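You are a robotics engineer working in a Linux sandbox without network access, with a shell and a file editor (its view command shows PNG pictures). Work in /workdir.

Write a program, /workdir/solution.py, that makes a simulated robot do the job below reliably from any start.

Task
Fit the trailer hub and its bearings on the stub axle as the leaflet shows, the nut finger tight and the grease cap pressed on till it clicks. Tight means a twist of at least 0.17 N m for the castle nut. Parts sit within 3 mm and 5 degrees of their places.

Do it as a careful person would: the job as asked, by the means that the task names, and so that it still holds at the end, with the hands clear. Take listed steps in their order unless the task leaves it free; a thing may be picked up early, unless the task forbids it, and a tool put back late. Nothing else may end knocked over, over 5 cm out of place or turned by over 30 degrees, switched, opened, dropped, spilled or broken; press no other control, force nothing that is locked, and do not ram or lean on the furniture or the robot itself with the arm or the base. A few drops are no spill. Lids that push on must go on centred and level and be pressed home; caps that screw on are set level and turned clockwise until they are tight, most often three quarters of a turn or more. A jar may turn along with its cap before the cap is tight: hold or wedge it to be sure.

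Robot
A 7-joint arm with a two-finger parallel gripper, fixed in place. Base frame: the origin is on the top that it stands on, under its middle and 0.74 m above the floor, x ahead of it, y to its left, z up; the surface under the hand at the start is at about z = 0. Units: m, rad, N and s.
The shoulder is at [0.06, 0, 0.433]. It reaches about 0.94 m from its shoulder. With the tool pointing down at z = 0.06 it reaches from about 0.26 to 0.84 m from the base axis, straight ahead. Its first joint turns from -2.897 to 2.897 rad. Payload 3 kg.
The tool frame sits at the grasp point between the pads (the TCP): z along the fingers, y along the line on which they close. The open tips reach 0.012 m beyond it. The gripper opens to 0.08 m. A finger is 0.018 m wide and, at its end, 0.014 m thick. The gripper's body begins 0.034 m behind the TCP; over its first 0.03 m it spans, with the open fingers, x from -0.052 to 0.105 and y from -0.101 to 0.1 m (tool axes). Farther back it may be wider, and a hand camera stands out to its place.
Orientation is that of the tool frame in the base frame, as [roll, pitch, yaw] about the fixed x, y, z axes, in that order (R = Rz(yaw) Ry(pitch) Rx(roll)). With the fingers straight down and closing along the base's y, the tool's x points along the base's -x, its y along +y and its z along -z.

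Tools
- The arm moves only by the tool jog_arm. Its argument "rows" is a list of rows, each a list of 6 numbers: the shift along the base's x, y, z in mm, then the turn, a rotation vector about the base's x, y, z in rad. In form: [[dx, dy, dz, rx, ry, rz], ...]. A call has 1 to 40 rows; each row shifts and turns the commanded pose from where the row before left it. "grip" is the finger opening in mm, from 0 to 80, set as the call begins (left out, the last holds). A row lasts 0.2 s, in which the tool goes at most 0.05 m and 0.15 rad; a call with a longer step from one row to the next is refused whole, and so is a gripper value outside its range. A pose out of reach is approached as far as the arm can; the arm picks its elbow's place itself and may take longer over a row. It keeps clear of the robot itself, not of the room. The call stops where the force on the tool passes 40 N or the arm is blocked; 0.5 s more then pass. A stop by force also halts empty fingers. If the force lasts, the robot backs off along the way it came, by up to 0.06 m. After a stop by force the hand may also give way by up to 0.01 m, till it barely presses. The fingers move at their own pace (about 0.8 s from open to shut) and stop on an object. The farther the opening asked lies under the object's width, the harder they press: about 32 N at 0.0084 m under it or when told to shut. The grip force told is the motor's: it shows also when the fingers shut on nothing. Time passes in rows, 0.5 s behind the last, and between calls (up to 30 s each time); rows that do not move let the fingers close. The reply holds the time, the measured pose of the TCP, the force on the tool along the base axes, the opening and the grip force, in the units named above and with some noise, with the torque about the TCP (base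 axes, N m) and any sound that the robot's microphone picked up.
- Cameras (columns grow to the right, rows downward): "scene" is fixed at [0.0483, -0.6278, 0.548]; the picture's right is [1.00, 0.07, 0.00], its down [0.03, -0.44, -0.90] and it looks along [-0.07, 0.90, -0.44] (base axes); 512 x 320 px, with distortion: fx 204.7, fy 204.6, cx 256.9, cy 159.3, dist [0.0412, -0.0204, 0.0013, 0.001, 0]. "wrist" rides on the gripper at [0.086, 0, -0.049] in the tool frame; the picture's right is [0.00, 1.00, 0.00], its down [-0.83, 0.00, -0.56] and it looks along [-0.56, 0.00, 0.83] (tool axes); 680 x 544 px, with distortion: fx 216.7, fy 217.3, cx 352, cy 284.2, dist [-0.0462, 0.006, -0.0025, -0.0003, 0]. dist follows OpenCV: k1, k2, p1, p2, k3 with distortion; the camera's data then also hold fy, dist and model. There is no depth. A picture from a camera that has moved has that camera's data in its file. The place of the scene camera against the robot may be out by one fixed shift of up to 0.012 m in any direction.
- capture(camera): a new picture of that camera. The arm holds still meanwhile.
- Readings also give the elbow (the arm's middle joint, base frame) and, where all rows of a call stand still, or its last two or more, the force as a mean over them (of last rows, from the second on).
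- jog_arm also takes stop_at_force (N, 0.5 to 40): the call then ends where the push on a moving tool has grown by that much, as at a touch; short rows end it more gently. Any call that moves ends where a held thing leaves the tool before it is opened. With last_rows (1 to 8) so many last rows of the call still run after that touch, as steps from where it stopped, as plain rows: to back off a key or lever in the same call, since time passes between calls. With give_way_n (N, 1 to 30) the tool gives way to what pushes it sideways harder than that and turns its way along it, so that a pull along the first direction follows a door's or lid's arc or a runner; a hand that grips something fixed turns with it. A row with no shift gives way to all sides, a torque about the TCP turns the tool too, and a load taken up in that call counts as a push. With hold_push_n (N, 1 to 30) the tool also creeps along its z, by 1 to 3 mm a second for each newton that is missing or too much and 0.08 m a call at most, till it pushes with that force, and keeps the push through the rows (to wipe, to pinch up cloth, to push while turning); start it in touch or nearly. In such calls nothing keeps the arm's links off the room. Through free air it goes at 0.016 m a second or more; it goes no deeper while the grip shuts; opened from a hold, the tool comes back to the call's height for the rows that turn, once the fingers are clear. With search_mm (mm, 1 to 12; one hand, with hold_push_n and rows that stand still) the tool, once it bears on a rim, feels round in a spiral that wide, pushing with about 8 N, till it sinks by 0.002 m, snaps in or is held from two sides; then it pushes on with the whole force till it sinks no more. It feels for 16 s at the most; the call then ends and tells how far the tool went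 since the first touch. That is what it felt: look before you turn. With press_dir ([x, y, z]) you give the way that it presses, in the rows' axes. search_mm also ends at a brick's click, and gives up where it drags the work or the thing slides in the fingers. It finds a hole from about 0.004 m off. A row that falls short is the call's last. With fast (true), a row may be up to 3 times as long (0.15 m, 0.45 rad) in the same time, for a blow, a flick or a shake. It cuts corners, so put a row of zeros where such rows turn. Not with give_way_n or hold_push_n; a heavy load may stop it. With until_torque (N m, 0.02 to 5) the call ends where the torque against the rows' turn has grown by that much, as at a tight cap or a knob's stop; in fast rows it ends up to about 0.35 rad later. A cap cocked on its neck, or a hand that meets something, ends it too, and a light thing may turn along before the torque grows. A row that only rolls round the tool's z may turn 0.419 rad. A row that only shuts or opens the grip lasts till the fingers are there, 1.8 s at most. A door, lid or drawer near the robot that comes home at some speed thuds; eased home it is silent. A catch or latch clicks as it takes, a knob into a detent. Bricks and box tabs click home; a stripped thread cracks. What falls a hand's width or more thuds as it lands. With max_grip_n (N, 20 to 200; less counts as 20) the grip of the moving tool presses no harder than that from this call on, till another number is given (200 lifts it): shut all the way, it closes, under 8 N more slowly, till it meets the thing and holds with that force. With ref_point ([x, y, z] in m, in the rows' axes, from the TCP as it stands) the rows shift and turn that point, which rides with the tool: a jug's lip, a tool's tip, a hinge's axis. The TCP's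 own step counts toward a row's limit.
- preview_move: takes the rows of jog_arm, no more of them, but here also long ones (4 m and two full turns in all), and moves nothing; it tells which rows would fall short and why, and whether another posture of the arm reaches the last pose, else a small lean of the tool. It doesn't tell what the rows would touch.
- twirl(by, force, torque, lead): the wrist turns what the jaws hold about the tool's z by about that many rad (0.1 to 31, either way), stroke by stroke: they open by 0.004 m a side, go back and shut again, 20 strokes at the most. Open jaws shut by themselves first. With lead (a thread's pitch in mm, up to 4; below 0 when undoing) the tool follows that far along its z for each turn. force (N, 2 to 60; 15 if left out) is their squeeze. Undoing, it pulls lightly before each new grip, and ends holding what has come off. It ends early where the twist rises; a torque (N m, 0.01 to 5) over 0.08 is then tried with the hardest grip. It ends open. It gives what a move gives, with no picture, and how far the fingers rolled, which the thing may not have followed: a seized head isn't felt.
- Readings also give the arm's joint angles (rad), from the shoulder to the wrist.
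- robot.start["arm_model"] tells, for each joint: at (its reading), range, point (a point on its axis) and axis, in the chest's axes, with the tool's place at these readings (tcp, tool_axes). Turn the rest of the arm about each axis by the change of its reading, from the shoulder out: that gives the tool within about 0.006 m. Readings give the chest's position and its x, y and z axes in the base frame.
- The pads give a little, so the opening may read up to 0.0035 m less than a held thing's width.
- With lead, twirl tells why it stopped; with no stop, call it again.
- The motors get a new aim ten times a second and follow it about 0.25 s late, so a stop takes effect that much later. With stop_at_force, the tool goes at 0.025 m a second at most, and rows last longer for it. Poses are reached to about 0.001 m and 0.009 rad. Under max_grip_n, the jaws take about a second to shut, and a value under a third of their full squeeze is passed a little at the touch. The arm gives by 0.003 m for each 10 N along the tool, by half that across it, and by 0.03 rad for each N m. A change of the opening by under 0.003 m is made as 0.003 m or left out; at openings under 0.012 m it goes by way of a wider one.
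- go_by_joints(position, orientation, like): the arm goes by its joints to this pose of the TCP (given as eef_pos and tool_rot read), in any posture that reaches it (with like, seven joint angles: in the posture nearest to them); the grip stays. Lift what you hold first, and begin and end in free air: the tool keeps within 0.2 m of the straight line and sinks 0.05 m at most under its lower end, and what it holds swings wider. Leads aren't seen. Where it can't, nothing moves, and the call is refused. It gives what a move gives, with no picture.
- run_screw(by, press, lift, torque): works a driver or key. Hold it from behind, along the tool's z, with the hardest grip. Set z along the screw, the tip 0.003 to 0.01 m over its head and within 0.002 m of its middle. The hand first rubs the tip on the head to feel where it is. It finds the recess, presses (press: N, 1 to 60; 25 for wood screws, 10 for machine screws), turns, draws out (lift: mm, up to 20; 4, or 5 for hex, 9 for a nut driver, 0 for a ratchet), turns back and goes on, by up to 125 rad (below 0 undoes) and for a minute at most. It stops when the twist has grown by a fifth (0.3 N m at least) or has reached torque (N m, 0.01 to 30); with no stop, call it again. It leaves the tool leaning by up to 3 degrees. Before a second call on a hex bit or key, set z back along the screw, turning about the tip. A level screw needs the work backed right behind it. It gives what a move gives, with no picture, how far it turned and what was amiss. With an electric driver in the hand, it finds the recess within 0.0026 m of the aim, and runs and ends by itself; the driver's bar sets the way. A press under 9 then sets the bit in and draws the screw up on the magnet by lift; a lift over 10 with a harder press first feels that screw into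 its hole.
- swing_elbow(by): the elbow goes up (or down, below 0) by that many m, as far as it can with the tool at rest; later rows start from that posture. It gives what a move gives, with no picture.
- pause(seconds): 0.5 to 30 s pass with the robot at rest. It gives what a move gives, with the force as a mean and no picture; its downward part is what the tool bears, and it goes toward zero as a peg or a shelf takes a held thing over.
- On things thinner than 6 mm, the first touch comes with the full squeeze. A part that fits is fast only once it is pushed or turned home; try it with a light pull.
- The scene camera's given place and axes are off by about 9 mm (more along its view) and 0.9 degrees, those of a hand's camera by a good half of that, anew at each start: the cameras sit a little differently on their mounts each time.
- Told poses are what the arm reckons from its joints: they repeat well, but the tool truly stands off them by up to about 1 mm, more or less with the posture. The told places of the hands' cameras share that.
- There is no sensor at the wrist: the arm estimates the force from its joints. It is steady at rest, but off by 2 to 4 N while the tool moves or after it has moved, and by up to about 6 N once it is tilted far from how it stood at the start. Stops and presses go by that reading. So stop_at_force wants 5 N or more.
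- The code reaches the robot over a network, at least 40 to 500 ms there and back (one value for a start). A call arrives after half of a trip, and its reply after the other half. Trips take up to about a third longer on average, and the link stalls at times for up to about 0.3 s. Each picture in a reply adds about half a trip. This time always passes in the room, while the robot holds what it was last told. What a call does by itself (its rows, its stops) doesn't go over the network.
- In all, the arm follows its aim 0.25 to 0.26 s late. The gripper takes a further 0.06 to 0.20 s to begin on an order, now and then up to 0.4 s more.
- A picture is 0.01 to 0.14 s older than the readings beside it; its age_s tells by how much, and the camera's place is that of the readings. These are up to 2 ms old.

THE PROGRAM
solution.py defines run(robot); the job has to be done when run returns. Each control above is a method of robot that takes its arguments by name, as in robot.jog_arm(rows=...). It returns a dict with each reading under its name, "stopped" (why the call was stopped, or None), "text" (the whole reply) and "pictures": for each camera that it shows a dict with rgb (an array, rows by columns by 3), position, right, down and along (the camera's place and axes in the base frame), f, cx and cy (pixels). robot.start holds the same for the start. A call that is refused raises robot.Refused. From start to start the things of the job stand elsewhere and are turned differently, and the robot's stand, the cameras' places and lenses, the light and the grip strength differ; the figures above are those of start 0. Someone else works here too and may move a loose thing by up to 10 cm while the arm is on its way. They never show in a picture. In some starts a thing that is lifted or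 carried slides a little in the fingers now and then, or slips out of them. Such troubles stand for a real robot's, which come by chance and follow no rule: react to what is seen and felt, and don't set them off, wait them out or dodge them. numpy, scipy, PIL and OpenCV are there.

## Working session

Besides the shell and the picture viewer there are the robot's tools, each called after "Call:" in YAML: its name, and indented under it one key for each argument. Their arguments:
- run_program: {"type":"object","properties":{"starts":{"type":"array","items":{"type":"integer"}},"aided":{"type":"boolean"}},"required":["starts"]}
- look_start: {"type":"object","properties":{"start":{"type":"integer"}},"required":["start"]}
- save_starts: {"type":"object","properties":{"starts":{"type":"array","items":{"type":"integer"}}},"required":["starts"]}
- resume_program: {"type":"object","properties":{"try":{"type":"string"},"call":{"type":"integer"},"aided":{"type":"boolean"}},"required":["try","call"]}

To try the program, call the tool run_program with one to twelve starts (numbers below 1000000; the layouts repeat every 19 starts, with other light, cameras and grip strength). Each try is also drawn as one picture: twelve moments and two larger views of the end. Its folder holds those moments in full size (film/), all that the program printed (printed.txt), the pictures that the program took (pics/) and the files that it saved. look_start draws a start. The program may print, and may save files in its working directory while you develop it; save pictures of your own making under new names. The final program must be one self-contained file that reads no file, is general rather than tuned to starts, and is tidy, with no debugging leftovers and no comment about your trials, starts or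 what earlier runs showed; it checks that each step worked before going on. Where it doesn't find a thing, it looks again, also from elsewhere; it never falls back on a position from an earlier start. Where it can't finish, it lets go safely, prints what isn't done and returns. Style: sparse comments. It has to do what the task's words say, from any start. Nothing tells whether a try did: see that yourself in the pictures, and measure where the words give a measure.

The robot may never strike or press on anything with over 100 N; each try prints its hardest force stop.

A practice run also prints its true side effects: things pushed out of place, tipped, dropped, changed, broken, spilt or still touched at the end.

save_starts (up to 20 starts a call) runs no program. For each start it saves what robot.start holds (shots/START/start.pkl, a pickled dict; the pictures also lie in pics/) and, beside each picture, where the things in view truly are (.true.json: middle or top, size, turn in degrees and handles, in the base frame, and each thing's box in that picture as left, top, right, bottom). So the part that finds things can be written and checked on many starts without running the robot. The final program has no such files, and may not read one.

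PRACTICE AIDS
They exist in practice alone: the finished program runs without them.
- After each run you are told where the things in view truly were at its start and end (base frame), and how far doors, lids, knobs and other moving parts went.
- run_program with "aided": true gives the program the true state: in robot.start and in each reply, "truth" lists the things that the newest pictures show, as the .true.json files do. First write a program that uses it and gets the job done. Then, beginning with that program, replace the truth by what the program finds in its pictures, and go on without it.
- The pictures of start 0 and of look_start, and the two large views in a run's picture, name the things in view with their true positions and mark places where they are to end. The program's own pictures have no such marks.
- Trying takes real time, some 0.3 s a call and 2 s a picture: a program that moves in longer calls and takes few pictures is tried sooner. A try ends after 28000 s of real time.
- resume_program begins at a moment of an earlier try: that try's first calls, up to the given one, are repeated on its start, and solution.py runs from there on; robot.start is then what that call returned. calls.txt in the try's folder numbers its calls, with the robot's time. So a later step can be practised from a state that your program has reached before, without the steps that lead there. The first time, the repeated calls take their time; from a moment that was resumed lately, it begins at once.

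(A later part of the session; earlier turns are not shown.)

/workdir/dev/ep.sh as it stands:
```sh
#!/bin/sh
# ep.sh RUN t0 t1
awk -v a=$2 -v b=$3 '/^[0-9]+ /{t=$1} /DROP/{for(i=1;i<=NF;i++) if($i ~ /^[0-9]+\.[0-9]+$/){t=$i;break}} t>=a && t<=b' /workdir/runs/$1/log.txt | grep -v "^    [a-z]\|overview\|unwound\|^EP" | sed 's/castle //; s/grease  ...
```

```bash
cd /workdir && sh dev/ep.sh 057_start147 0 2000 | head -150; cat dev/drops.py
```

```text
31 sweep [0.237 0.348 0.155]
31 survey [ 0.2353  0.3492 -0.0026] [ -2.2  -2.9 -10.4   3.    3.  -11.1] 
55 confirm None
55 pick FAILED oil seal
70 sweep [0.104 0.347 0.155]
70 M 1.26 oil seal sc 0.95 tilt 0 at [0.127, 0.423, 0.004] err [1.1, -0.8, -0.5] tt 0
81 confirm oil seal sc 0.98 tilt 0 at [0.127, 0.423, 0.004] err [1.3, -1.3, -0.5] tt 0
92 pick oil seal width 0.0384 force 3.2 offset [-0.6 -0.6  7.9]
  ~ 97.2 thud
  DROP oil seal 97.2 [0.127 0.422 0.125] 0.49
116 sweep [0.128 0.423 0.155]
116 M 1.23 oil seal sc 0.92 tilt 0 at [0.134, 0.386, 0.004] err [1.0, -0.7, -0.5] tt 180
132 confirm oil seal sc 0.96 tilt 0 at [0.134, 0.387, 0.004] err [0.8, -0.5, -0.5] tt 180
144 pick oil seal width 0.0386 force 3.4 offset [-0.2 -0.1  8.4]
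165 thread_on foot 0.0681
196 press_home oil seal proud -0.1
196 fit min seal force 0.0
206 confirm large bearing sc 1.08 tilt 0 at [0.419, 0.548, 0.008] err [0.3, -0.8, 0.0] tt 0
219 pick large bearing width 0.0439 force 20.5 offset [-0.7  0.2  4.4]
  ~ 224.0 thud
  DROP large bearing 224.0 [0.419 0.548 0.109] 0.48
245 sweep [0.419 0.548 0.155] [ 1.7  0.9 -0.8  1.7  0.8  0.8  1. ]
245 M 1.28 large bearing sc 0.99 tilt 97 at [0.393, 0.531, 0.021] err [1.1, -0.8, 1.2] tt 100
245 G gap 0.014 yaw 2.35 pitch -1.22 lean 0.48 open 14 depth 5
265 G gap 0.014 yaw 2.35 pitch -1.22 lean 0.48 open 14 depth 5
269 confirm large bearing sc 1.07 tilt 97 at [0.393, 0.532, 0.021] err [1.1, -0.3, 1.2] tt 100
288 pick large bearing width 0.0432 force 20.8 offset [-0.1  0.3  5.7]
314 lay_down [0.075 0.509] lean 0.80
332 sweep [0.075 0.51  0.155]
332 M 1.37 large bearing sc 1.02 tilt 0 at [0.075, 0.507, 0.008] err [1.3, -0.8, 0.0] tt 0
342 confirm large bearing sc 1.04 tilt 0 at [0.075, 0.508, 0.008] err [1.3, -0.3, 0.0] tt 0
357 pick large bearing width 0.0444 force 20.9 offset [ 0.2 -0.3  5.1]
  DROP large bearing 361.9 [0.075 0.507 0.094] 0.44
376 sweep [0.074 0.507 0.155]
376 M 1.39 large bearing sc 1.06 tilt 0 at [0.052, 0.474, 0.008] err [0.2, -0.7, 0.0] tt 0
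390 confirm large bearing sc 1.08 tilt 0 at [0.052, 0.474, 0.008] err [0.2, -0.7, 0.0] tt 0
406 pick large bearing width 0.0437 force 20.6 offset [0.1 0.1 4.5]
428 thread_on foot 0.0680
460 press_home large bearing proud 0.2
460 G gap 0.064 yaw 0.18 pitch -0.17 lean 0.17 open 14 depth 22
464 G gap 0.064 yaw 0.16 pitch -0.17 lean 0.17 open 14 depth 22
470 confirm hub sc 1.24 tilt 0 at [0.23, 0.153, 0.03] err [0.1, -1.3, 0.0] tt 0
487 pick hub width 0.0521 force 17.4 offset [-0.3  0.9 24.1]
518 thread_on foot 0.0352
534 confirm small bearing sc 0.96 tilt 0 at [0.276, 0.476, 0.007] err [0.6, -0.6, 0.0] tt 0
548 pick small bearing width 0.0365 force 20.4 offset [-0.4 -0.1  7.5]
  DROP small bearing 553.2 [0.276 0.477 0.093] 0.39
568 sweep [0.276 0.476 0.154]
568 M 1.32 small bearing sc 0.98 tilt 0 at [0.318, 0.461, 0.007] err [1.0, -1.3, 0.0] tt 0
595 confirm small bearing sc 0.95 tilt 0 at [0.318, 0.461, 0.007] err [0.5, -1.3, 0.0] tt 0
608 pick small bearing width 0.0367 force 20.4 offset [-0.2 -0.4  7.5]
  ! 609.8 the held thing left the tool [0.317 0.46  0.098] 0.0216
633 sweep [0.284 0.416 0.155]
633 M 1.32 small bearing sc 0.98 tilt 0 at [0.297, 0.457, 0.007] err [1.2, -0.7, 0.0] tt 0
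658 confirm small bearing sc 0.92 tilt 0 at [0.297, 0.458, 0.007] err [0.7, -0.4, 0.0] tt 0
672 pick small bearing width 0.037 force 19.9 offset [-0.1  0.   6.9]
   creep thread_on False [ 0.   0.3 21.3] 0.1072 [-2.2, 1.9, -2.6]
688 thread_on foot 0.0933
709 press_home small bearing proud -0.1
718 confirm washer sc 1.02 tilt 0 at [0.3, 0.547, 0.018] err [0.3, -0.6, 0.0] tt 0
728 pick washer width 0.0326 force 20.2 offset [-0.6 -0.6  7.7]
  DROP washer 733.0 [0.3   0.547 0.09 ] 0.13
752 sweep [0.3   0.547 0.156]
752 M 1.01 washer sc 0.98 tilt 13 at [0.3, 0.58, 0.006] err [0.5, -0.6, -0.2] tt 13
752 G gap 0.003 yaw -0.13 pitch 0.00 lean 0.23 open 14 depth 13
785 G gap 0.001 yaw 0.05 pitch 0.00 lean 0.24 open 14 depth 11
790 confirm washer sc 0.94 tilt 13 at [0.3, 0.58, 0.006] err [0.5, -0.8, -0.3] tt 13
802 pick washer width 0.0329 force 20.8 offset [-0.1  0.6 11.1]
  DROP washer 807.6 [0.301 0.582 0.092] 0.55
828 sweep [0.3   0.582 0.155]
828 M 1.28 washer sc 0.93 tilt 0 at [0.298, 0.595, 0.002] err [0.6, -0.4, 0.0] tt 0
850 confirm washer sc 0.90 tilt 0 at [0.298, 0.594, 0.002] err [0.6, -0.7, 0.0] tt 0
861 pick washer width 0.0329 force 20.6 offset [-0.4  0.2 11.4]
   creep thread_on False [-0.3 -0.2 11.6] 0.111 [-0.1, -1.4, 0.2]
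878 thread_on foot 0.0976
892 press_home washer proud 0.1
900 confirm nut sc 1.03 tilt 0 at [0.354, 0.6, 0.008] err [0.6, -0.6, -0.5] tt 0
915 pick nut width 0.0235 force 20.4 offset [ 0.1 -0.1  5.2]
  ~ 919.8 thud
  DROP nut 919.8 [0.353 0.601 0.122] 0.44
940 sweep [0.354 0.6   0.155]
940 M 1.62 nut sc 1.30 tilt 180 at [0.352, 0.685, 0.008]
940 G gap 0.029 yaw 1.52 pitch -2.71 lean 0.44 open 14 depth 9
955 G gap 0.029 yaw 1.54 pitch -2.71 lean 0.44 open 14 depth 9
961 confirm nut sc 1.33 tilt 180 at [0.351, 0.685, 0.008]
976 pick nut width 0.0264 force 21.3 offset [ 0.3 -0.4  8.7]
  ! 983.1 the held thing left the tool [0.276 0.463 0.155] 0.0
  ~ 983.1 thud
1004 sweep [0.276 0.464 0.154]
1004 M 1.04 nut sc 0.75 tilt 90 at [0.344, 0.45, 0.012] err [1.0, -1.6, 0.1] tt 90
1004 G gap -0.013 yaw 2.80 pitch -1.92 lean 0.35 open 14 depth 6
1036 G gap 0.003 yaw 2.70 pitch -2.01 lean 0.44 open 8 depth 13
1041 confirm nut sc 0.68 tilt 90 at [0.344, 0.451, 0.012] err [1.0, -1.4, 0.1] tt 90
1054 pick nut width 0.0266 force 20.4 offset [ 0.3  0.3 12.7]
   creep lay_down False [0.3 0.9 7.3] 0.0297 [-3.7, 0.2, -0.4]
1077 lay_down [0.435 0.629] lean 0.80
1097 sweep [0.436 0.629 0.155]
1097 M 1.31 nut sc 0.97 tilt 0 at [0.417, 0.629, 0.008] err [1.1, -1.1, -0.5] tt 0
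1115 confirm nut sc 1.05 tilt 0 at [0.417, 0.629, 0.008] err [1.1, -1.1, -0.5] tt 0
1130 pick nut width 0.0238 force 17.4 offset [-0.1  0.1  4.9]
  DROP nut 1135.3 [0.417 0.629 0.093] 0.49
1156 sweep [0.418 0.629 0.155]
1156 M 1.14 nut sc 0.85 tilt 0 at [0.558, 0.53, 0.008] err [1.0, -1.9, -0.5] tt 0
1197 confirm nut sc 0.99 tilt 0 at [0.557, 0.531, 0.008] err [0.5, -1.1, -0.5] tt 0
1212 pick nut width 0.0238 force 18.1 offset [0.6 0.1 4.6]
  DROP nut 1216.9 [0.558 0.53  0.091] 0.25
1235 sweep [0.284 0.376 0.155]
1235 M 0.97 nut sc 0.63 tilt 168 at [0.568, 0.545, 0.01] err [-0.6, -1.6, 1.7] tt 0
1235 G gap 0.005 yaw 1.59 pitch -2.79 lean 0.20 open 14 depth 8
1274 confirm nut sc 1.04 tilt 0 at [0.569, 0.547, 0.008] err [0.4, -0.4, -0.5] tt 0
1291 pick nut width 0.0235 force 20.6 offset [-0.2 -0.3  5.4]
   creep thread_on False [-0.8  0.7 21.2] 0.1241 [0.4, 0.9, -0.6]
1305 thread_on foot 0.1112
  twirl None 21.118 0.1189
  twirl None 15.708 0.116
  twirl the twist at the wrist rose to 0.559 0.1156
  twirl the twist at the wrist rose to 0.017 0.1152
1486 press_home nut proud 0.0
1492 confirm cap sc 0.99 tilt 0 at [0.186, 0.611, 0.018] err [1.3, -1.3, 0.0] tt 0
1507 pick cap width 0.0509 force 17.4 offset [0.1 0.2 7. ]
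  DROP cap 1512.1 [0.186 0.611 0.1  ] 0.11
1534 sweep [0.187 0.612 0.156]
1534 M 1.21 cap sc 0.88 tilt 180 at [0.226, 0.639, 0.018] err [1.6, -1.5, 0.0] tt 0
1534 G gap 0.035 yaw 3.05 pitch -2.71 lean 0.44 open 14 depth 7
1549 confirm cap sc 1.03 tilt 0 at [0.225, 0.639, 0.018] err [1.3, -1.0, 0.0] tt 0
1566 pick cap width 0.0511 force 17.3 offset [-0.5 -0.5  7.1]
  DROP cap 1571.0 [0.226 0.639 0.1  ] 0.13
1585 sweep [0.226 0.639 0.156]
1585 M 1.16 cap sc 0.83 tilt 180 at [0.277, 0.611, 0.018] err [1.0, -2.1, 0.0] tt 0
1585 G gap 0.011 yaw -1.75 pitch -2.71 lean 0.44 open 14 depth 7
1610 confirm cap sc 0.89 tilt 0 at [0.276, 0.612, 0.018] err [0.5, -1.4, 0.0] tt 0
1626 pick cap width 0.0502 force 20.7 offset [-0.1 -0.1  6.5]
   creep thread_on False [ 0.1 -0.3 13.2] 0.1127 [0.7, 0.9, 1.1]
1648 thread_on foot 0.0882
  ~ 1662.9 snap
1665 press_home cap proud 0.5

import os
N = int(os.getcwd().split('start')[-1]); RNG = np.random.default_rng(N)
BUDGET = {SEAL: 1, LARGE: 2, SMALL: 2, WASHER: 2, NUT: 3, CAP: 2}
class Episode(BaseException): pass
EP = dict(t=None, sweeps=0, lays=0, picks=0, broken=False, trail='')
_thread, _sweep, _lay, _lik, _pick = Job.thread_on, Job.sweep, Job.lay_down, Job.likeliest, Job.pick
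def end(job, what):
    if EP['t'] is not None: LOG('EP', job.waiting[0].name, what, 't %.0f-%.0f' % (EP['t'], job.arm.reply['t']), EP['trail'])
    EP.update(t=None, sweeps=0, trail='')
def sweep(self, xy):
    EP['sweeps'] += 1
    if EP['t'] and EP['sweeps'] > 9: raise Trouble('test limit')
    v = _sweep(self, xy); t = TRUE.get(TNAME[self.waiting[0]]); EP['trail'] += ' s%s' % (t['tilt'] if t else '?')
    return v
def lay_down(self, sure=False):
    EP['trail'] += ' L%.0f' % np.degrees(self.grasp.pitch); return _lay(self, sure)
def pick(self, part):
    _pick(self, part); EP['trail'] += '' if self.grasp else ' X'
def thread_on(self):
    part, arm = self.grasp.part, self.arm
    t = TRUE.get(TNAME[part]); tilt = t and t['tilt']
    end(self, 'OK' if part in (WASHER, SEAL) or tilt is None or abs(tilt - abs(np.degrees(self.grasp.pitch))) < 30 else 'WRONG %s' % tilt)
    if BUDGET.get(part, 0):
        BUDGET[part] -= 1; z = RNG.uniform(0.09, 0.125); self.rise(0.13)
        for _ in range(20):
            lean = RNG.uniform(0.1, 0.6) * flat(RNG.uniform(0, 6.28)); pose = Pose(at(arm.position, z), arm.yaw, lean)
            if pose.within_reach() and self.room.gaps(pose.points(0.05)).min() > 0.005 and arm.reaches([tuple(pose)]): self.move(pose); break
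        arm.grip(part.width + 0.012); self.grasp = None
        LOG('  DROP', part.name, arm.reply['t'], arm.position.round(3), '%.2f' % np.linalg.norm(arm.lean)); EP.update(t=arm.reply['t'], sweeps=0, trail='')
        self.lose(part, arm.position, fell=True); raise Episode
    if EP['broken']: raise Trouble('skip')
    return _thread(self)
Job.thread_on, Job.sweep, Job.lay_down, Job.pick = thread_on, sweep, lay_down, pick
def main(job):
    job.survey()
    while job.waiting:
        try: job.fit(job.waiting[0])
        except Episode: job.failed_holds, job.false_leads = [], []; continue
        except Trouble as e:
            end(job, 'FAIL %s' % e); EP['broken'] = True; LOG('TROUBLE', e); job.let_go()
        job.room.hub_fitted |= job.waiting.pop(0) is HUB
    job.let_go()
```

View /workdir/runs/057_start147/film.png

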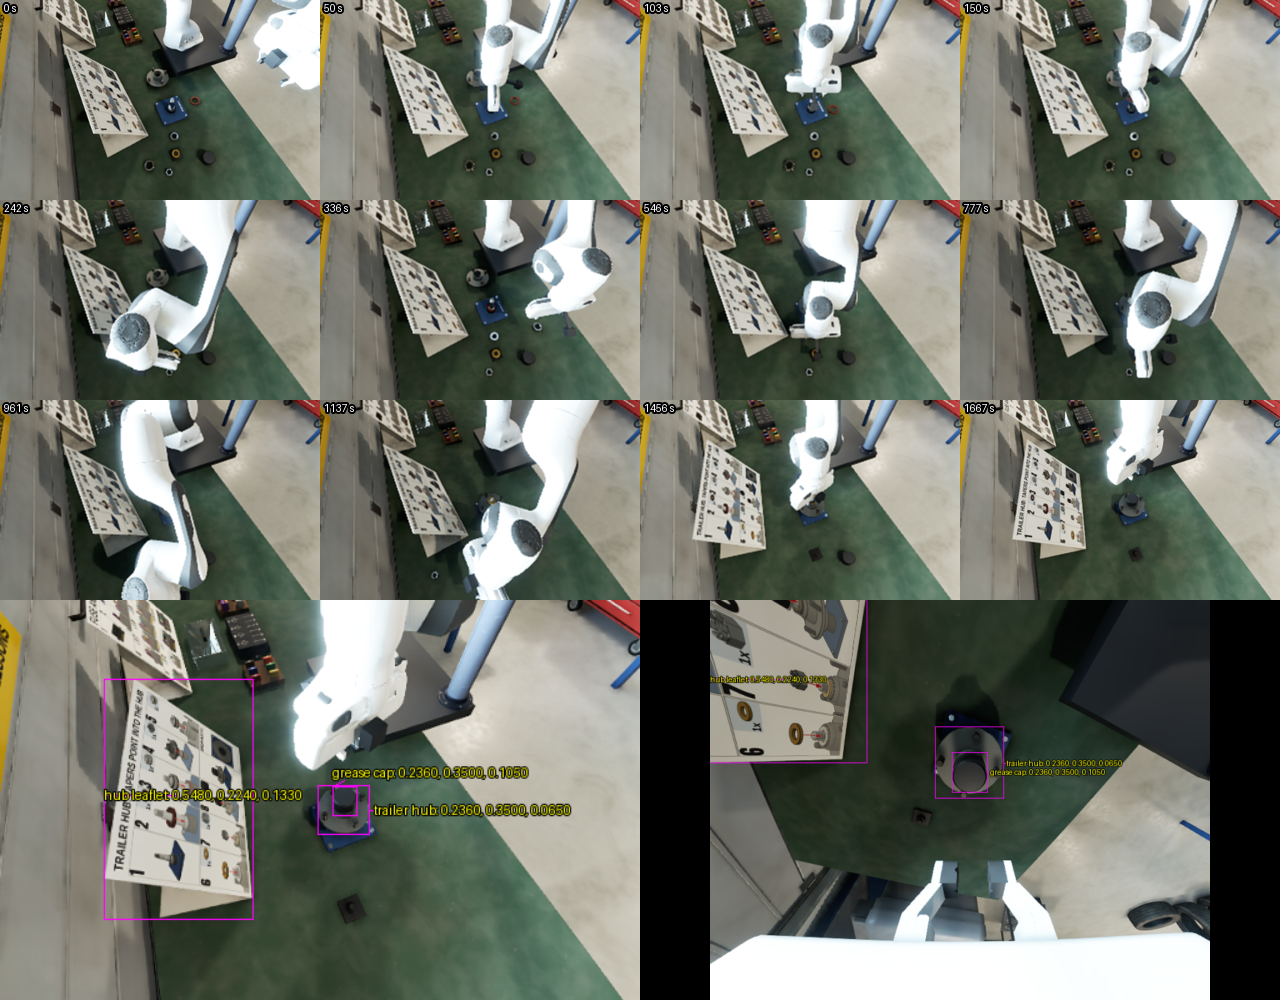

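```bash
cd /workdir && for r in 143 145 146 150; do echo == $r; grep -n "^EP.*FAIL\|^EP.*WRONG" runs/057_start$r/log.txt; done
```

```text
== 143
130:EP washer FAIL test limit t 924-1546  s90 s90 s90 s90 s90 X s90 s90 s90 s90
== 145
139:EP washer FAIL test limit t 1148-1895  s90 s90 s90 s90 s90 X X s90 s90 s90 s90
== 146
148:EP castle nut FAIL test limit t 1088-1468  s0 s0 X s0 X s0 X s0 X s0 X s0 s0 X s0
== 150
120:EP washer FAIL test limit t 805-1453  s0 L-45 s120 s120 s120 s120 X s120 s120 X s120 s120
172:EP castle nut FAIL test limit t 1663-2111  s90 s90 X s90 X s90 X s90 s90 X s90 s90 s90
191:EP grease cap WRONG 69 t 2177-2341  s69 s69 X
```

```bash
cd /workdir && sh dev/ep.sh 057_start143 920 1560; echo; sh dev/ep.sh 057_start145 1140 1900; echo; sh dev/ep.sh 057_start146 1080 1300
```

```text
920 pick washer width 0.0325 force 16.5 offset [ 0.7 -0.2  7.5]
  DROP washer 924.0 [0.634 0.281 0.118] 0.25
  ~ 925.2 thud
  ~ 926.8 thud
938 sweep [0.634 0.281 0.155]
938 M 0.47 washer sc 0.42 tilt 0 at [0.632, 0.285, 0.015] err [1208.9, -980.2, 737.8] tt 90
984 M 0.28 washer sc 0.33 tilt 90 at [0.548, -0.26, 0.017] err [1124.8, -1525.2, 740.1] tt 90
1033 sweep [ 0.538 -0.215  0.155]
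1033 M -0.47 washer sc 0.07 tilt 90 at [0.59, -0.316, 0.017] err [1167.1, -1581.0, 740.1] tt 90
1059 M 0.42 washer sc 0.36 tilt 90 at [0.573, -0.126, 0.017] err [1150.3, -1391.2, 740.1] tt 90
1105 sweep [0.486 0.093 0.155]
1105 M -0.02 washer sc 0.14 tilt 90 at [0.578, -0.123, 0.017] err [1154.8, -1388.5, 740.1] tt 90
1131 M 0.32 washer sc 0.47 tilt 90 at [0.25, 0.414, 0.017] err [826.8, -851.0, 740.1] tt 90
1178 sweep [0.299 0.357 0.154]
1178 M -0.38 washer sc 0.08 tilt 90 at [0.264, 0.471, 0.017] err [840.6, -794.2, 740.1] tt 90
1202 M 0.25 washer sc 0.27 tilt 90 at [0.569, -0.21, 0.017] err [1146.1, -1475.5, 740.1] tt 90
1248 sweep [0.478 0.088 0.155]
1248 M -0.02 washer sc 0.45 tilt 21 at [0.619, -0.267, 0.008] err [1195.6, -1532.0, 731.0] tt 90
1262 confirm washer sc 0.35 tilt 0 at [0.631, 0.284, 0.015] err [1208.1, -981.5, 737.8] tt 90
1276 pick FAILED washer
1290 sweep [0.63  0.284 0.155]
1290 M 0.29 washer sc 0.39 tilt 11 at [0.63, 0.281, 0.011] err [1206.6, -983.7, 734.3] tt 90
1331 M 0.29 washer sc 0.32 tilt 90 at [0.555, -0.26, 0.017] err [1131.6, -1524.7, 740.1] tt 90
1378 sweep [ 0.544 -0.215  0.155]
1378 M -0.41 washer sc 0.08 tilt 90 at [0.601, -0.315, 0.017] err [1177.8, -1580.2, 740.1] tt 90
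1406 M 0.60 washer sc 0.39 tilt 8 at [0.411, 0.03, 0.004] err [987.6, -1235.0, 727.4] tt 90
1453 sweep [0.41  0.03  0.155]
1453 M 0.46 washer sc 0.56 tilt 22 at [0.409, 0.045, 0.008] err [985.8, -1219.7, 731.2] tt 90
1477 M 0.24 washer sc 0.22 tilt 90 at [0.272, 0.39, 0.017] err [849.1, -875.0, 740.1] tt 90
1524 sweep [0.298 0.36  0.155]
1524 M -0.41 washer sc 0.06 tilt 90 at [0.24, 0.446, 0.017] err [816.8, -818.7, 740.1] tt 90
1546 M 0.46 washer sc 0.31 tilt 90 at [0.565, -0.206, 0.017] err [1142.1, -1470.7, 740.1] tt 90
TROUBLE test limit

1141 pick washer width 0.0325 force 18.7 offset [ 0.2 -0.   7.4]
  DROP washer 1147.6 [0.705 0.28  0.12 ] 0.53
1165 sweep [0.705 0.28  0.155]
1165 M 0.47 washer sc 0.42 tilt 10 at [0.707, 0.276, 0.011] err [-68.9, 107.6, -5.7] tt 90
1215 M 0.62 washer sc 0.50 tilt 90 at [0.775, 0.168, 0.017] err [-0.5, -0.5, 0.1] tt 90
1263 sweep [0.647 0.177 0.155] [ 1.1  0.9 -0.8  1.9  0.9  0.8  1. ]
1263 M 0.44 washer sc 0.53 tilt 90 at [0.777, 0.168, 0.017] err [1.0, -0.2, 0.1] tt 90
1295 M 0.36 washer sc 0.32 tilt 90 at [0.712, 0.309, 0.017] err [-63.8, 140.5, 0.1] tt 90
1345 sweep [0.712 0.309 0.156] [ 1.1  1.2 -0.9  1.4  1.   1.1  1. ]
1345 M 0.44 washer sc 0.39 tilt 0 at [0.705, 0.279, 0.015] err [-70.5, 111.0, -2.3] tt 90
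1393 M 0.21 washer sc 0.24 tilt 90 at [0.934, 0.124, 0.017] err [157.7, -43.7, 0.1] tt 90
1443 sweep [0.643 0.167 0.154]
1443 M 0.11 washer sc 0.22 tilt 90 at [0.916, 0.101, 0.017] err [140.0, -67.0, 0.1] tt 90
1471 M 0.15 washer sc 0.22 tilt 0 at [0.565, 0.173, 0.065] err [-210.5, 5.0, 48.0] tt 90
1518 sweep [0.565 0.173 0.155]
1518 M 0.13 washer sc 0.18 tilt 90 at [0.583, 0.222, 0.017] err [-192.5, 54.0, 0.1] tt 90
1518 G gap 0.002 yaw 0.65 pitch 0.00 lean 0.18 open 14 depth 13
1535 G gap 0.002 yaw 1.51 pitch 0.00 lean 0.14 open 14 depth 12
1547 confirm washer sc 0.34 tilt 20 at [0.705, 0.279, 0.014] err [-70.6, 111.4, -3.0] tt 90
1547 pick FAILED washer
1551 G gap 0.002 yaw 3.08 pitch 0.00 lean 0.35 open 14 depth 10
1560 G gap 0.002 yaw 3.08 pitch 0.00 lean 0.35 open 14 depth 10
1566 confirm washer sc 0.34 tilt 20 at [0.706, 0.279, 0.014] err [-70.4, 110.9, -2.9] tt 90
1584 pick FAILED washer
1602 sweep [0.706 0.278 0.155] [ 1.   1.1 -0.8  1.5  0.9  1.   1. ]
1602 M 0.46 washer sc 0.53 tilt 90 at [0.776, 0.167, 0.017] err [0.4, -1.3, 0.1] tt 90
1645 M 0.34 washer sc 0.51 tilt 90 at [0.775, 0.168, 0.017] err [-0.8, -0.5, 0.1] tt 90
1693 sweep [0.647 0.176 0.155]
1693 M 0.46 washer sc 0.55 tilt 90 at [0.777, 0.168, 0.017] err [0.7, -0.5, 0.1] tt 90
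1724 M 0.34 washer sc 0.30 tilt 90 at [0.712, 0.309, 0.017] err [-64.0, 141.3, 0.1] tt 90
1773 sweep [0.712 0.309 0.155] [ 1.1  1.2 -1.   1.4  1.1  1.1  1. ]
1773 M 0.30 washer sc 0.40 tilt 0 at [0.706, 0.279, 0.015] err [-70.0, 111.0, -2.3] tt 90
1818 M 0.21 washer sc 0.25 tilt 90 at [0.933, 0.125, 0.017] err [157.5, -43.5, 0.1] tt 90
1868 sweep [0.644 0.167 0.155]
1868 M 0.01 washer sc 0.38 tilt 90 at [0.94, 0.066, 0.017] err [164.2, -102.2, 0.1] tt 90
1895 M 0.15 washer sc 0.22 tilt 0 at [0.565, 0.174, 0.065] err [-211.0, 5.8, 48.0] tt 90
TROUBLE test limit

1084 pick nut width 0.0236 force 16.1 offset [-0.4 -0.4  5.4]
  ~ 1088.4 thud
  DROP nut 1088.4 [0.104 0.701 0.121] 0.43
1105 sweep [0.104 0.701 0.155]
1105 M 0.66 nut sc 0.53 tilt 90 at [0.241, 0.809, 0.012] err [-9.5, -2.4, 4.1] tt 0
1136 M 0.70 nut sc 0.72 tilt 0 at [0.251, 0.812, 0.008] err [0.1, 1.3, -0.5] tt 0
1179 sweep [0.238 0.749 0.154]
1179 M 1.45 nut sc 1.17 tilt 0 at [0.251, 0.812, 0.008] err [0.1, 0.8, -0.5] tt 0
1179 pick FAILED nut
1193 sweep [0.238 0.749 0.155]
1193 M 1.36 nut sc 1.16 tilt 0 at [0.251, 0.812, 0.008] err [0.1, 0.8, -0.5] tt 0
1193 pick FAILED nut
1212 sweep [0.238 0.75  0.155]
1212 M 1.20 nut sc 1.15 tilt 0 at [0.251, 0.812, 0.008] err [0.1, 0.8, -0.5] tt 0
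1212 pick FAILED nut
1230 sweep [0.238 0.75  0.154] [ 1.3  1.1  0.1  1.1 -0.1  1.  -3. ]
1230 M 1.04 nut sc 1.14 tilt 0 at [0.251, 0.812, 0.008] err [0.1, 0.8, -0.5] tt 0
1230 pick FAILED nut
1268 sweep [0.238 0.75  0.155]
1268 M 0.90 nut sc 1.15 tilt 0 at [0.251, 0.812, 0.008] err [0.1, 0.8, -0.5] tt 0
1268 pick FAILED nut
```

```bash
cd /workdir && cat src/b4_parts.py src/b5_find.py src/b3_edges.py
```

```text
# A shape is a table of edge points in mm: place, tangent, the two surfaces' normals, and 1 if it shows only in profile.
def rim(radius, z, face, outer=True, middle=(0, 0), count=32):
    return [np.r_[at(middle, z) + radius * flat(a), flat(a + np.pi / 2), face * UP if face else flat(a),
                  flat(a) if outer else face * UP, 0] for a in np.arange(count) * 2 * np.pi / count]


def wall(low, high):
    """The profile of a round side between two (radius, z)."""
    slope = (high[0] - low[0]) / (high[1] - low[1])
    return [np.r_[radius * flat(a) + z * UP, slope * flat(a) + UP, flat(a - np.pi / 24) - slope * UP, flat(a + np.pi / 24) - slope * UP, 1]
            for a in np.arange(24) * np.pi / 12 for radius, z in np.linspace(low, high, 6)[1:-1]]


def nut_edges():
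    edges = rim(7.4, 0, -1, False) + rim(7.4, 10.5, 1, False, count=12)
    for a in np.arange(6) * np.pi / 3:
        out, along = flat(a), flat(a + np.pi / 2)
        edges += [np.r_[12.1 * out + s * along + 0.5 * UP, along, -UP, out, 0] for s in np.linspace(-5, 5, 5)]
        edges += [np.r_[12.1 * out + s * along + 10.5 * UP, along, UP, out, 0] for s in (-5.3, 5.3)]
        edges += [np.r_[12.0 * out + s * along + 13 * UP, UP, out, out, 0] for s in (-3.5, 3.5)]
        edges += [np.r_[12.0 * out + s * along + 15 * UP, along, UP, out, 0] for s in (-2.5, 0, 2.5)]
        edges += [np.r_[7.8 * out + s * along + 15 * UP, along, UP, UP, 0] for s in (-2, 2)]
        edges += [np.r_[10 * out + s * along + 15 * UP, out, UP, UP, 0] for s in (-3.5, 3.5)]
        edges += [np.r_[13.9 * flat(a + np.pi / 6) + z * UP, UP, out, flat(a + np.pi / 3), 0] for z in (2, 5, 8)]
    return edges


class Part:
    """Sizes in m: `width` between the jaws, `grasp` the TCP over its foot, `seat` its top when fitted.

    `likeness` is how well a true sighting matches `edges`; `period` is the turn after which it looks the same;
    `side` is its tilt when it lies on its side.
    """

    def __init__(self, name, radius, height, width, grasp, seat, likeness, edges, period=None, side=np.pi / 2):
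        self.name, self.radius, self.height, self.width = name, radius, height, width
        self.grasp, self.seat, self.likeness, self.period, self.side = grasp, seat, likeness, period, side
        self.edges = np.array(edges)
        self.edges[:, :3] = self.edges[:, :3] / 1000 - height / 2 * UP

    def rise(self, rotation):
        """Height of its middle over its lowest point."""
        return max(-(self.edges[:, :3] @ rotation[2]).min(), abs(rotation[2, 2]) * self.height / 2)


SEAL = Part("oil seal", 0.024, 0.009, 0.048, 0.0132, 0.043, 1.0,
            rim(24, 9, 1) + rim(15.3, 9, 1, False) + rim(19.3, 9, 1, False) + rim(24, 0.5, -1) + rim(15.3, 0, -1, False)
            + wall((24, 0), (24, 9)))
LARGE = Part("large bearing", 0.0225, 0.016, 0.0435, 0.0132, 0.060, 0.82,
             rim(19.2, 16, 1, False) + rim(12.5, 15.7, 1, False) + rim(22, 1, -1) + rim(12.5, 0.3, -1, False)
             + wall((22.3, 1), (20.5, 15)), side=1.7)
HUB = Part("hub", 0.06, 0.06, 0.052, 0.052, 0.095, 0.63,
           rim(22.8, 60, 1) + rim(19.6, 60, 1, False) + rim(26.1, 52, 0) + rim(60.2, 28, 1, count=64) + rim(26.1, 28.5, 0)
           + rim(60.2, 21, -1, False)
           + [edge for x in (-35, 35) for y in (-35, 35) for edge in rim(5.7, 54, 1, middle=(x, y), count=12)], np.pi / 2)
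SMALL = Part("small bearing", 0.019, 0.014, 0.037, 0.0145, 0.098, 0.95,
             rim(18.3, 14, 1) + rim(9.9, 13.7, 1, False) + rim(17, 1.5, 0) + rim(15.7, 0, -1, False) + rim(9.9, 0.3, -1, False)
             + wall((17, 1), (18.7, 13)), side=1.42)
WASHER = Part("washer", 0.017, 0.004, 0.033, 0.010, 0.102, 1.05,
              rim(17.1, 4, 1) + rim(8.3, 4, 1, False) + rim(17.1, 0, -1) + rim(8.3, 0, -1, False))
NUT = Part("castle nut", 0.014, 0.015, 0.024, 0.0132, 0.117, 0.58, nut_edges(), np.pi / 3)
CAP = Part("grease cap", 0.026, 0.036, 0.051, 0.025, 0.123, 0.92,
           rim(23.3, 36, 1, False) + rim(25.7, 33, 0) + rim(26.2, 0.5, -1) + rim(23, 0, -1, False) + wall((26, 0), (25.8, 33)))
PARTS = [SEAL, LARGE, HUB, SMALL, WASHER, NUT, CAP]
MIRRORING = (LARGE, SMALL)  # on its side, such a part shows the bench in its end faces


def showing(view, edges, centres, rotation):
    """For each centre, the edge points' places and which of them face the camera."""
    places = centres[:, None] + edges[:, :3] @ rotation.T
    first, second = (((view.eye - places) * (edges[:, k:k + 3] @ rotation.T)).sum(-1) > 0 for k in (6, 9))
    return places, np.where(edges[:, 12] > 0, first != second, first | second)


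def match(views, part, centres, rotation):
    """For each centre: how well the pictures' edges follow the part's, from 0 to 1, and how much edge that rests on."""
    total = weight = 0
    for view in views:
        edges = part.edges[showing(view, part.edges, centres[::len(centres) // 20 + 1], rotation)[1].any(0)]
        places, seen = showing(view, edges, centres, rotation)
        uv = view.project(places)
        du, dv = np.moveaxis(view.project(places + 1e-4 * edges[:, 3:6] @ rotation.T) - uv, -1, 0)
        across = np.array([dv * dv - du * du, -2 * du * dv]) / (du * du + dv * dv + 1e-12)
        hidden = places[..., 2] < view.sample(view.screened, uv) - 0.001
        share = seen * view.inside(uv) * (1 - 0.5 * hidden) / np.linalg.norm(view.eye - centres, axis=1, keepdims=True) ** 2
        response = share * ~hidden * (np.moveaxis(view.sample(view.edges, uv), -1, 0) * across).sum(0)
        # Edges that run one way more than the part's own do are no sign of it.
        agreeing, one_way = response.sum(1), np.hypot(*(response * across).sum(2))
        own = np.clip(np.hypot(*(share * across).sum(2)) / (share.sum(1) + 1e-9) + 0.1, 0.5, 0.95)
        total += agreeing - np.clip((one_way - own * agreeing) / (1 - own), 0, np.maximum(agreeing, 0))
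        weight += share.sum(1)
    return total / (weight + 0.5 * len(part.edges)), weight


class Sighting:
    """A part's middle, its rotation from upright, and the score of that: near 1 for a true sighting."""

    def __init__(self, part, centre, rotation, score):
        self.part, self.centre, self.rotation, self.score = part, centre, rotation, score
        self.xy = centre[:2]
        self.tilt = np.arccos(np.clip(rotation[2, 2], -1, 1))
        self.foot, self.top = centre[2] - part.rise(rotation), centre[2] + part.rise(-rotation)


def best_of(sightings):
    return max(sightings, key=lambda seen: seen.score)


def scores_at(views, part, centres, rotation):
    batches = np.array_split(centres, len(centres) // 500 + 1)
    likeness = part.likeness * (0.65 if part in MIRRORING and abs(rotation[2, 2]) < 0.2 else 1)
    return np.concatenate([match(views, part, batch, rotation)[0] for batch in batches]) / likeness


def best_at(views, part, centres, rotation):
    scores = scores_at(views, part, centres, rotation)
    return Sighting(part, centres[scores.argmax()], rotation, scores.max())


def patch(xy, z, half, step):
    return Grid(xy, half, step).points(z).reshape(-1, 3)


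def polish(views, seen, free=False):
    """Climbs to the best match nearby; the part's foot keeps its height, and if `free` a part not on its side may change its tilt."""
    part, shifts = seen.part, patch((0, 0), 0.0, 1, 1)
    on_side = abs(seen.tilt - part.side) < 0.01
    axes = [UP] if on_side else [seen.rotation[:, 2]] * bool(part.period) + [flat(0), flat(np.pi / 2)] * free
    for step in (0.001, 0.0005, 0.00025):
        for _ in range(12):
            before = seen
            lies = [seen.rotation] + [turn(side * 80 * step * axis) @ seen.rotation for axis in axes for side in (-1, 1)]
            seen = best_of(best_at(views, part, at(seen.xy, seen.foot + part.rise(lie)) + step * shifts, lie) for lie in lies)
            if seen.score < before.score + 0.001:
                break
    return seen


def find_level(views, part, spots, lie=np.eye(3)):
    """The best sighting of the part standing level on one of `spots`."""
    centres = spots + part.rise(lie) * UP
    spins = [lie @ turn(angle * UP) for angle in np.arange(24) * part.period / 24] if part.period else [lie]
    seen = best_of(best_at(views, part, centres, spin) for spin in spins[::6 if part is NUT else 24])
    near = patch(seen.xy, seen.centre[2], 0.001, 0.001)
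    return polish(views, best_of(best_at(views, part, near, spin) for spin in spins))


OVER = turn(np.pi * flat(0))


def tipped(angle, count):
    return [turn(heading * UP) @ turn(angle * flat(np.pi / 2)) for heading in np.arange(count) * 2 * np.pi / count]


def evidence(views, seen):
    """Unlike the score, this does not favour a lie for showing few edges."""
    mean, amount = match(views, seen.part, seen.centre[None], seen.rotation)
    plain_side_up = seen.part is NUT and seen.tilt > 2.2
    return ((mean - 0.35 * seen.part.likeness) * amount)[0] * (0.7 if plain_side_up else 1)


def find_either_way_up(views, part, spots):
    upright, inverted = find_level(views, part, spots), find_level(views, part, spots, OVER)
    return inverted if part not in (SEAL, WASHER) and evidence(views, inverted) > 1.05 * evidence(views, upright) else upright


def find_lie(views, part, spots):
    """The best sighting of the part near one place, in any lie: upright unless another fits clearly better."""
    level = find_either_way_up(views, part, spots)
    lies = tipped(part.side, 24) + [lie for angle in (0.35, 0.8, np.pi - 0.8, np.pi - 0.35) for lie in tipped(angle, 12)]
    starts = sorted((best_at(views, part, spots + part.rise(lie) * UP, lie) for lie in lies), key=lambda start: -evidence(views, start))
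    other = max((polish(views, start, free=True) for start in [level] + starts[:4]), key=lambda seen: evidence(views, seen))
    differs = other.rotation[:, 2] @ level.rotation[:, 2] < np.cos(0.12) or np.linalg.norm(other.centre - level.centre) > 0.003
    seen = other if differs and evidence(views, other) > 1.15 * evidence(views, level) else level
    if part in (SEAL, WASHER) and seen.tilt > np.pi / 2:
        return Sighting(part, seen.centre, seen.rotation @ OVER, seen.score)
    return seen


def find_among(views, part, spots, odds, tumbled):
    """The likeliest sighting at any of `spots`, and its score with the spot's `odds` added."""
    others = tipped(part.side, 24)[:12] if part is WASHER else [OVER] + tipped(part.side, 12)
    lies = [np.eye(3)] + others * tumbled
    rough = np.max([scores_at(views, part, spots + part.rise(lie) * UP, lie) for lie in lies], 0) + odds
    found = []
    while len(found) < 6 and not (found and found[-1][1] > 1.15):
        offsets = np.abs(spots - spots[rough.argmax()])
        near = (offsets[:, :2].max(1) < 0.011) & (offsets[:, 2] < 0.02)
        seen = (find_lie if tumbled else find_level)(views, part, spots[near])
        propped = abs(np.sin(2 * seen.tilt)) > 0.5
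        found.append((seen, seen.score - 0.15 * propped + odds[np.linalg.norm(spots[:, :2] - seen.xy, axis=1).argmin()]))
        rough[offsets.max(1) < 0.015] = -9
    return max(found, key=lambda pair: pair[1])


def edge_field(rgb, blur):
    """Per pixel the doubled direction of the colour edge there, its length near 1 on a clear edge."""
    logs = np.log(cv2.GaussianBlur(rgb.astype(np.float32), (0, 0), blur) + 12)
    colour = logs @ np.array([[0.3, 1.6, 0.6], [0.5, -1.6, 0.6], [0.2, 0.0, -1.2]], np.float32)
    dx, dy = cv2.Sobel(colour, -1, 1, 0), cv2.Sobel(colour, -1, 0, 1)
    xx, yy, xy = (dx * dx).sum(-1), (dy * dy).sum(-1), (dx * dy).sum(-1)
    energy = xx + yy
    level = 0.6 * energy + 0.4 * cv2.GaussianBlur(energy, (0, 0), 2.5 * blur) + 4 * np.median(energy)
    return np.stack([xx - yy, 2 * xy], -1) / level[..., None]
```

```bash
cd /workdir && sh dev/ep.sh 057_start150 795 1460; echo; sh dev/ep.sh 057_start150 1655 1900; echo; sh dev/ep.sh 057_start150 2170 2400; cat dev/restore.py dev/r203.py; cat dev/t_hunt2.py
```

```text
800 pick washer width 0.0331 force 17.3 offset [ 1.2 -0.4  6.5]
  ~ 805.2 thud
  DROP washer 805.2 [0.705 0.281 0.116] 0.29
825 sweep [0.705 0.281 0.155]
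825 M 1.29 washer sc 0.98 tilt 0 at [0.608, 0.229, 0.002] err [0.3, -0.1, 0.0] tt 0
825 G gap 0.007 yaw 0.65 pitch -0.79 lean 0.79 open 14 depth 14
843 G gap 0.007 yaw 0.65 pitch -0.79 lean 0.79 open 14 depth 14
848 confirm washer sc 1.00 tilt 0 at [0.608, 0.229, 0.002] err [0.1, -0.4, 0.0] tt 0
860 pick washer width 0.0319 force 17.5 offset [-6.  -0.5 13.8]
  ! 865.9 the held thing left the tool [0.52  0.188 0.155] 0.0148
887 press_home washer proud -3.5
905 sweep [0.519 0.188 0.155]
905 M 0.40 washer sc 0.57 tilt 63 at [0.52, 0.229, 0.079] err [-1.3, 0.3, 0.1] tt 120
933 M 0.37 washer sc 0.41 tilt 10 at [0.71, 0.279, 0.011] err [188.9, 50.3, -67.8] tt 120
979 sweep [0.71  0.279 0.154]
979 M 0.36 washer sc 0.39 tilt 0 at [0.702, 0.281, 0.015] err [180.7, 51.8, -64.2] tt 120
1029 M 0.36 washer sc 0.08 tilt 90 at [0.656, 0.078, 0.017] err [134.7, -150.9, -61.9] tt 120
1077 sweep [0.628 0.1   0.154]
1077 M -0.20 washer sc 0.17 tilt 90 at [0.656, 0.09, 0.017] err [135.2, -139.4, -61.9] tt 120
1104 M 0.41 washer sc 0.32 tilt 31 at [0.446, 0.44, 0.011] err [-75.3, 211.3, -68.4] tt 120
1153 sweep [0.445 0.44  0.155]
1153 M 0.76 washer sc 0.59 tilt 15 at [0.441, 0.442, 0.006] err [-80.3, 213.3, -72.7] tt 120
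1175 confirm washer sc 0.53 tilt 15 at [0.441, 0.446, 0.006] err [-79.8, 217.1, -72.6] tt 120
1189 pick FAILED washer
1213 sweep [0.445 0.433 0.155]
1213 M 0.71 washer sc 0.59 tilt 13 at [0.438, 0.44, 0.006] err [-83.3, 210.6, -73.1] tt 120
1240 M 0.46 washer sc 0.71 tilt 61 at [0.519, 0.231, 0.079] err [-1.8, 1.8, -0.1] tt 120
1286 sweep [0.519 0.231 0.155]
1286 M 0.24 washer sc 0.48 tilt 51 at [0.519, 0.23, 0.078] err [-1.8, 0.6, -1.5] tt 120
1300 G gap 0.001 yaw -0.13 pitch 0.00 lean 0.36 open 14 depth 10
1311 confirm washer sc 0.54 tilt 15 at [0.441, 0.442, 0.006] err [-80.3, 212.8, -72.8] tt 120
1328 pick FAILED washer
1350 sweep [0.445 0.43  0.156]
1350 M 0.56 washer sc 0.59 tilt 15 at [0.437, 0.44, 0.006] err [-84.1, 210.6, -72.7] tt 120
1377 M 0.46 washer sc 0.70 tilt 62 at [0.519, 0.231, 0.079] err [-2.1, 1.6, -0.0] tt 120
1423 sweep [0.519 0.23  0.155]
1423 M 0.24 washer sc 0.48 tilt 53 at [0.519, 0.23, 0.078] err [-2.1, 0.6, -1.2] tt 120
1453 M 0.23 washer sc 0.45 tilt 25 at [0.691, 0.288, 0.022] err [169.9, 58.8, -57.2] tt 120
TROUBLE test limit

1658 pick nut width 0.0238 force 17.5 offset [-0.3  0.5  5.7]
  ~ 1663.2 thud
  DROP nut 1663.2 [0.349 0.243 0.114] 0.40
1693 sweep [0.349 0.243 0.155]
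1693 M 0.17 nut sc 0.22 tilt 170 at [0.49, 0.197, 0.018] err [286.1, 140.0, 6.4] tt 90
1723 M 0.97 nut sc 0.86 tilt 129 at [0.209, 0.061, 0.014] err [4.7, 4.3, 2.1] tt 90
1765 sweep [0.349 0.119 0.155]
1765 M 1.09 nut sc 0.86 tilt 90 at [0.204, 0.057, 0.012] err [0.4, 0.1, 0.1] tt 90
1765 pick FAILED nut
1784 sweep [0.362 0.122 0.155]
1784 M 1.07 nut sc 0.87 tilt 90 at [0.204, 0.057, 0.012] err [0.4, 0.1, 0.1] tt 90
1784 pick FAILED nut
1804 sweep [0.362 0.123 0.154]
1804 M 0.88 nut sc 0.83 tilt 90 at [0.204, 0.057, 0.012] err [0.2, -0.2, 0.1] tt 90
1804 pick FAILED nut
1825 sweep [0.362 0.122 0.155]
1825 M 0.76 nut sc 0.86 tilt 90 at [0.204, 0.057, 0.012] err [0.4, 0.1, 0.1] tt 90
1850 M 0.38 nut sc 0.67 tilt 139 at [0.518, 0.232, 0.077] err [313.9, 175.1, 64.7] tt 90
1891 sweep [0.518 0.232 0.156]
1891 M 0.17 nut sc 0.47 tilt 130 at [0.519, 0.235, 0.077] err [315.4, 177.6, 65.2] tt 90
1891 pick FAILED nut

2172 pick cap width 0.0505 force 17.8 offset [-0.  -0.2  7. ]
  DROP cap 2177.2 [0.638 0.11  0.12 ] 0.25
2206 sweep [0.638 0.11  0.155]
2206 M 0.64 cap sc 0.46 tilt 164 at [0.585, 0.135, 0.024] err [0.5, -2.9, -6.4] tt 69
2237 M 0.38 cap sc 0.50 tilt 161 at [0.586, 0.133, 0.025] err [1.4, -4.7, -5.3] tt 69
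2280 sweep [0.587 0.134 0.156]
2280 M 0.74 cap sc 0.41 tilt 170 at [0.589, 0.133, 0.022] err [3.9, -5.4, -8.3] tt 69
2280 G gap 0.009 yaw 1.81 pitch -2.44 lean 0.53 open 14 depth 7
2298 G gap 0.003 yaw 2.72 pitch -3.05 lean 0.56 open 8 depth 7
2308 confirm cap sc 0.31 tilt 43 at [0.581, 0.136, 0.031] err [-3.6, -1.9, 0.7] tt 69
2308 pick FAILED cap
2311 G gap 0.006 yaw 2.48 pitch -0.17 lean 0.57 open 14 depth 7
2313 G gap 0.006 yaw 2.48 pitch -0.17 lean 0.57 open 14 depth 7
2341 pick cap width 0.0513 force 17.4 offset [-0.8 -0.2  6.3]
  DROP cap 2346.4 [0.593 0.128 0.118] 0.27
2365 sweep [0.592 0.129 0.155]
2365 M 1.29 cap sc 0.98 tilt 0 at [0.68, 0.085, 0.018] err [-0.1, 0.1, 0.0] tt 0
2380 G gap 0.007 yaw -1.36 pitch -2.71 lean 0.44 open 14 depth 7
2386 confirm cap sc 0.98 tilt 0 at [0.68, 0.085, 0.018] err [-0.1, 0.1, 0.0] tt 0
2386 pick FAILED cap

def restore(job, run, part, near):
    """dev: rebuild the job's state from an earlier try, with `part` lost near `near`"""
    S = pickle.load(open('/workdir/runs/%s/shots.pkl' % run, 'rb')); mount, plate = S[-1]['mount'], S[-1]['plate']
    SHOTS.extend(S[:8]); job.arm.mount = mount
    V = [View(s, mount) for s in S[:4]]; job.room = room = Room(plate, V)
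    for p in (HUB, WASHER, SEAL, CAP, LARGE, SMALL, NUT):
        s = find_among(V, p, *room.spots(V, p, room.axle, 0.44), False)[0]; job.remember(s); room.clutter &= room.grid.beyond(s.xy, p.radius + 0.025)
    k = PARTS.index(part); job.waiting = PARTS[k:]; room.hub_fitted = k > 2
    for p in PARTS[:k]: room.parts.pop(p)
    job.lose(part, np.array(near), True); job.survey = lambda: None

def main(job):
    restore(job, '048_start203', SMALL, (0.16, 0.601))
    job.waiting = [SMALL]
    pick = job.pick; count = [0]
    def limited(part):
        count[0] += 1
        if count[0] > 4: raise Trouble('test limit')
        pick(part)
    job.pick = limited
    job.run()
import sys,time; sys.path.insert(0,'/workdir/dev')
from data import *
globals().update(src())
P=dict(zip(NAMES,PARTS))
class J(Job):
    def __init__(s): s.last_place={}; s.false_leads=[]
for r in sys.argv[1:]:
    r,tmin,tmax=r.split(':'); tmin,tmax=float(tmin),float(tmax)
    S=pickle.load(open(f'/workdir/runs/{r}/shots.pkl','rb')); mount,plate=S[-1]['mount'],S[-1]['plate']
    V=[View(s,mount) for s in S[:4]]; job=J(); job.room=room=Room(plate,V)
    for part in (HUB, WASHER, SEAL, CAP, LARGE, SMALL, NUT):
        s,m=find_among(V,part,*room.spots(V,part,room.axle,0.44),False); job.remember(s); room.clutter &= room.grid.beyond(s.xy, part.radius + 0.025)
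    print(r)
    R=[s for s in S[8:] if s['tag']=='views_round' and tmin<s['t']<tmax]; last=None
    for k in range(0,len(R)-3,4):
        ss=R[k:k+4]; V=[View(s,mount) for s in ss]; part=P[ss[0]['part']]; t=truths(ss).get(ss[0]['part']); t0=time.time()
        high=ss[0]['p'][2]>0.2; room.hub_fitted=PARTS.index(part)>2
        for o in PARTS[:PARTS.index(part)+1]: room.parts.pop(o,None)
        if not high and (last is not part or k and R[k-4]['p'][2]<0.2): job.last_place[part]=ss[0]['p'][:2]
        last=part
        if room.hub_fitted and not high: room.see_studs(V)
        s,m=job.likeliest(V,part,room.axle,0.5,True) if high else job.likeliest(V,part,ss[0]['p'],0.14,True)
        print('  ',ss[0]['t'],part.name[:5],'high' if high else 'low','%.2f/%.2f tilt %.0f'%(s.score,m,np.degrees(s.tilt)),t and (((s.centre-t['centre'])*1000).round(0).tolist(),t['tilt']) or s.centre.round(3),'%.0fs'%(time.time()-t0),flush=True)
```

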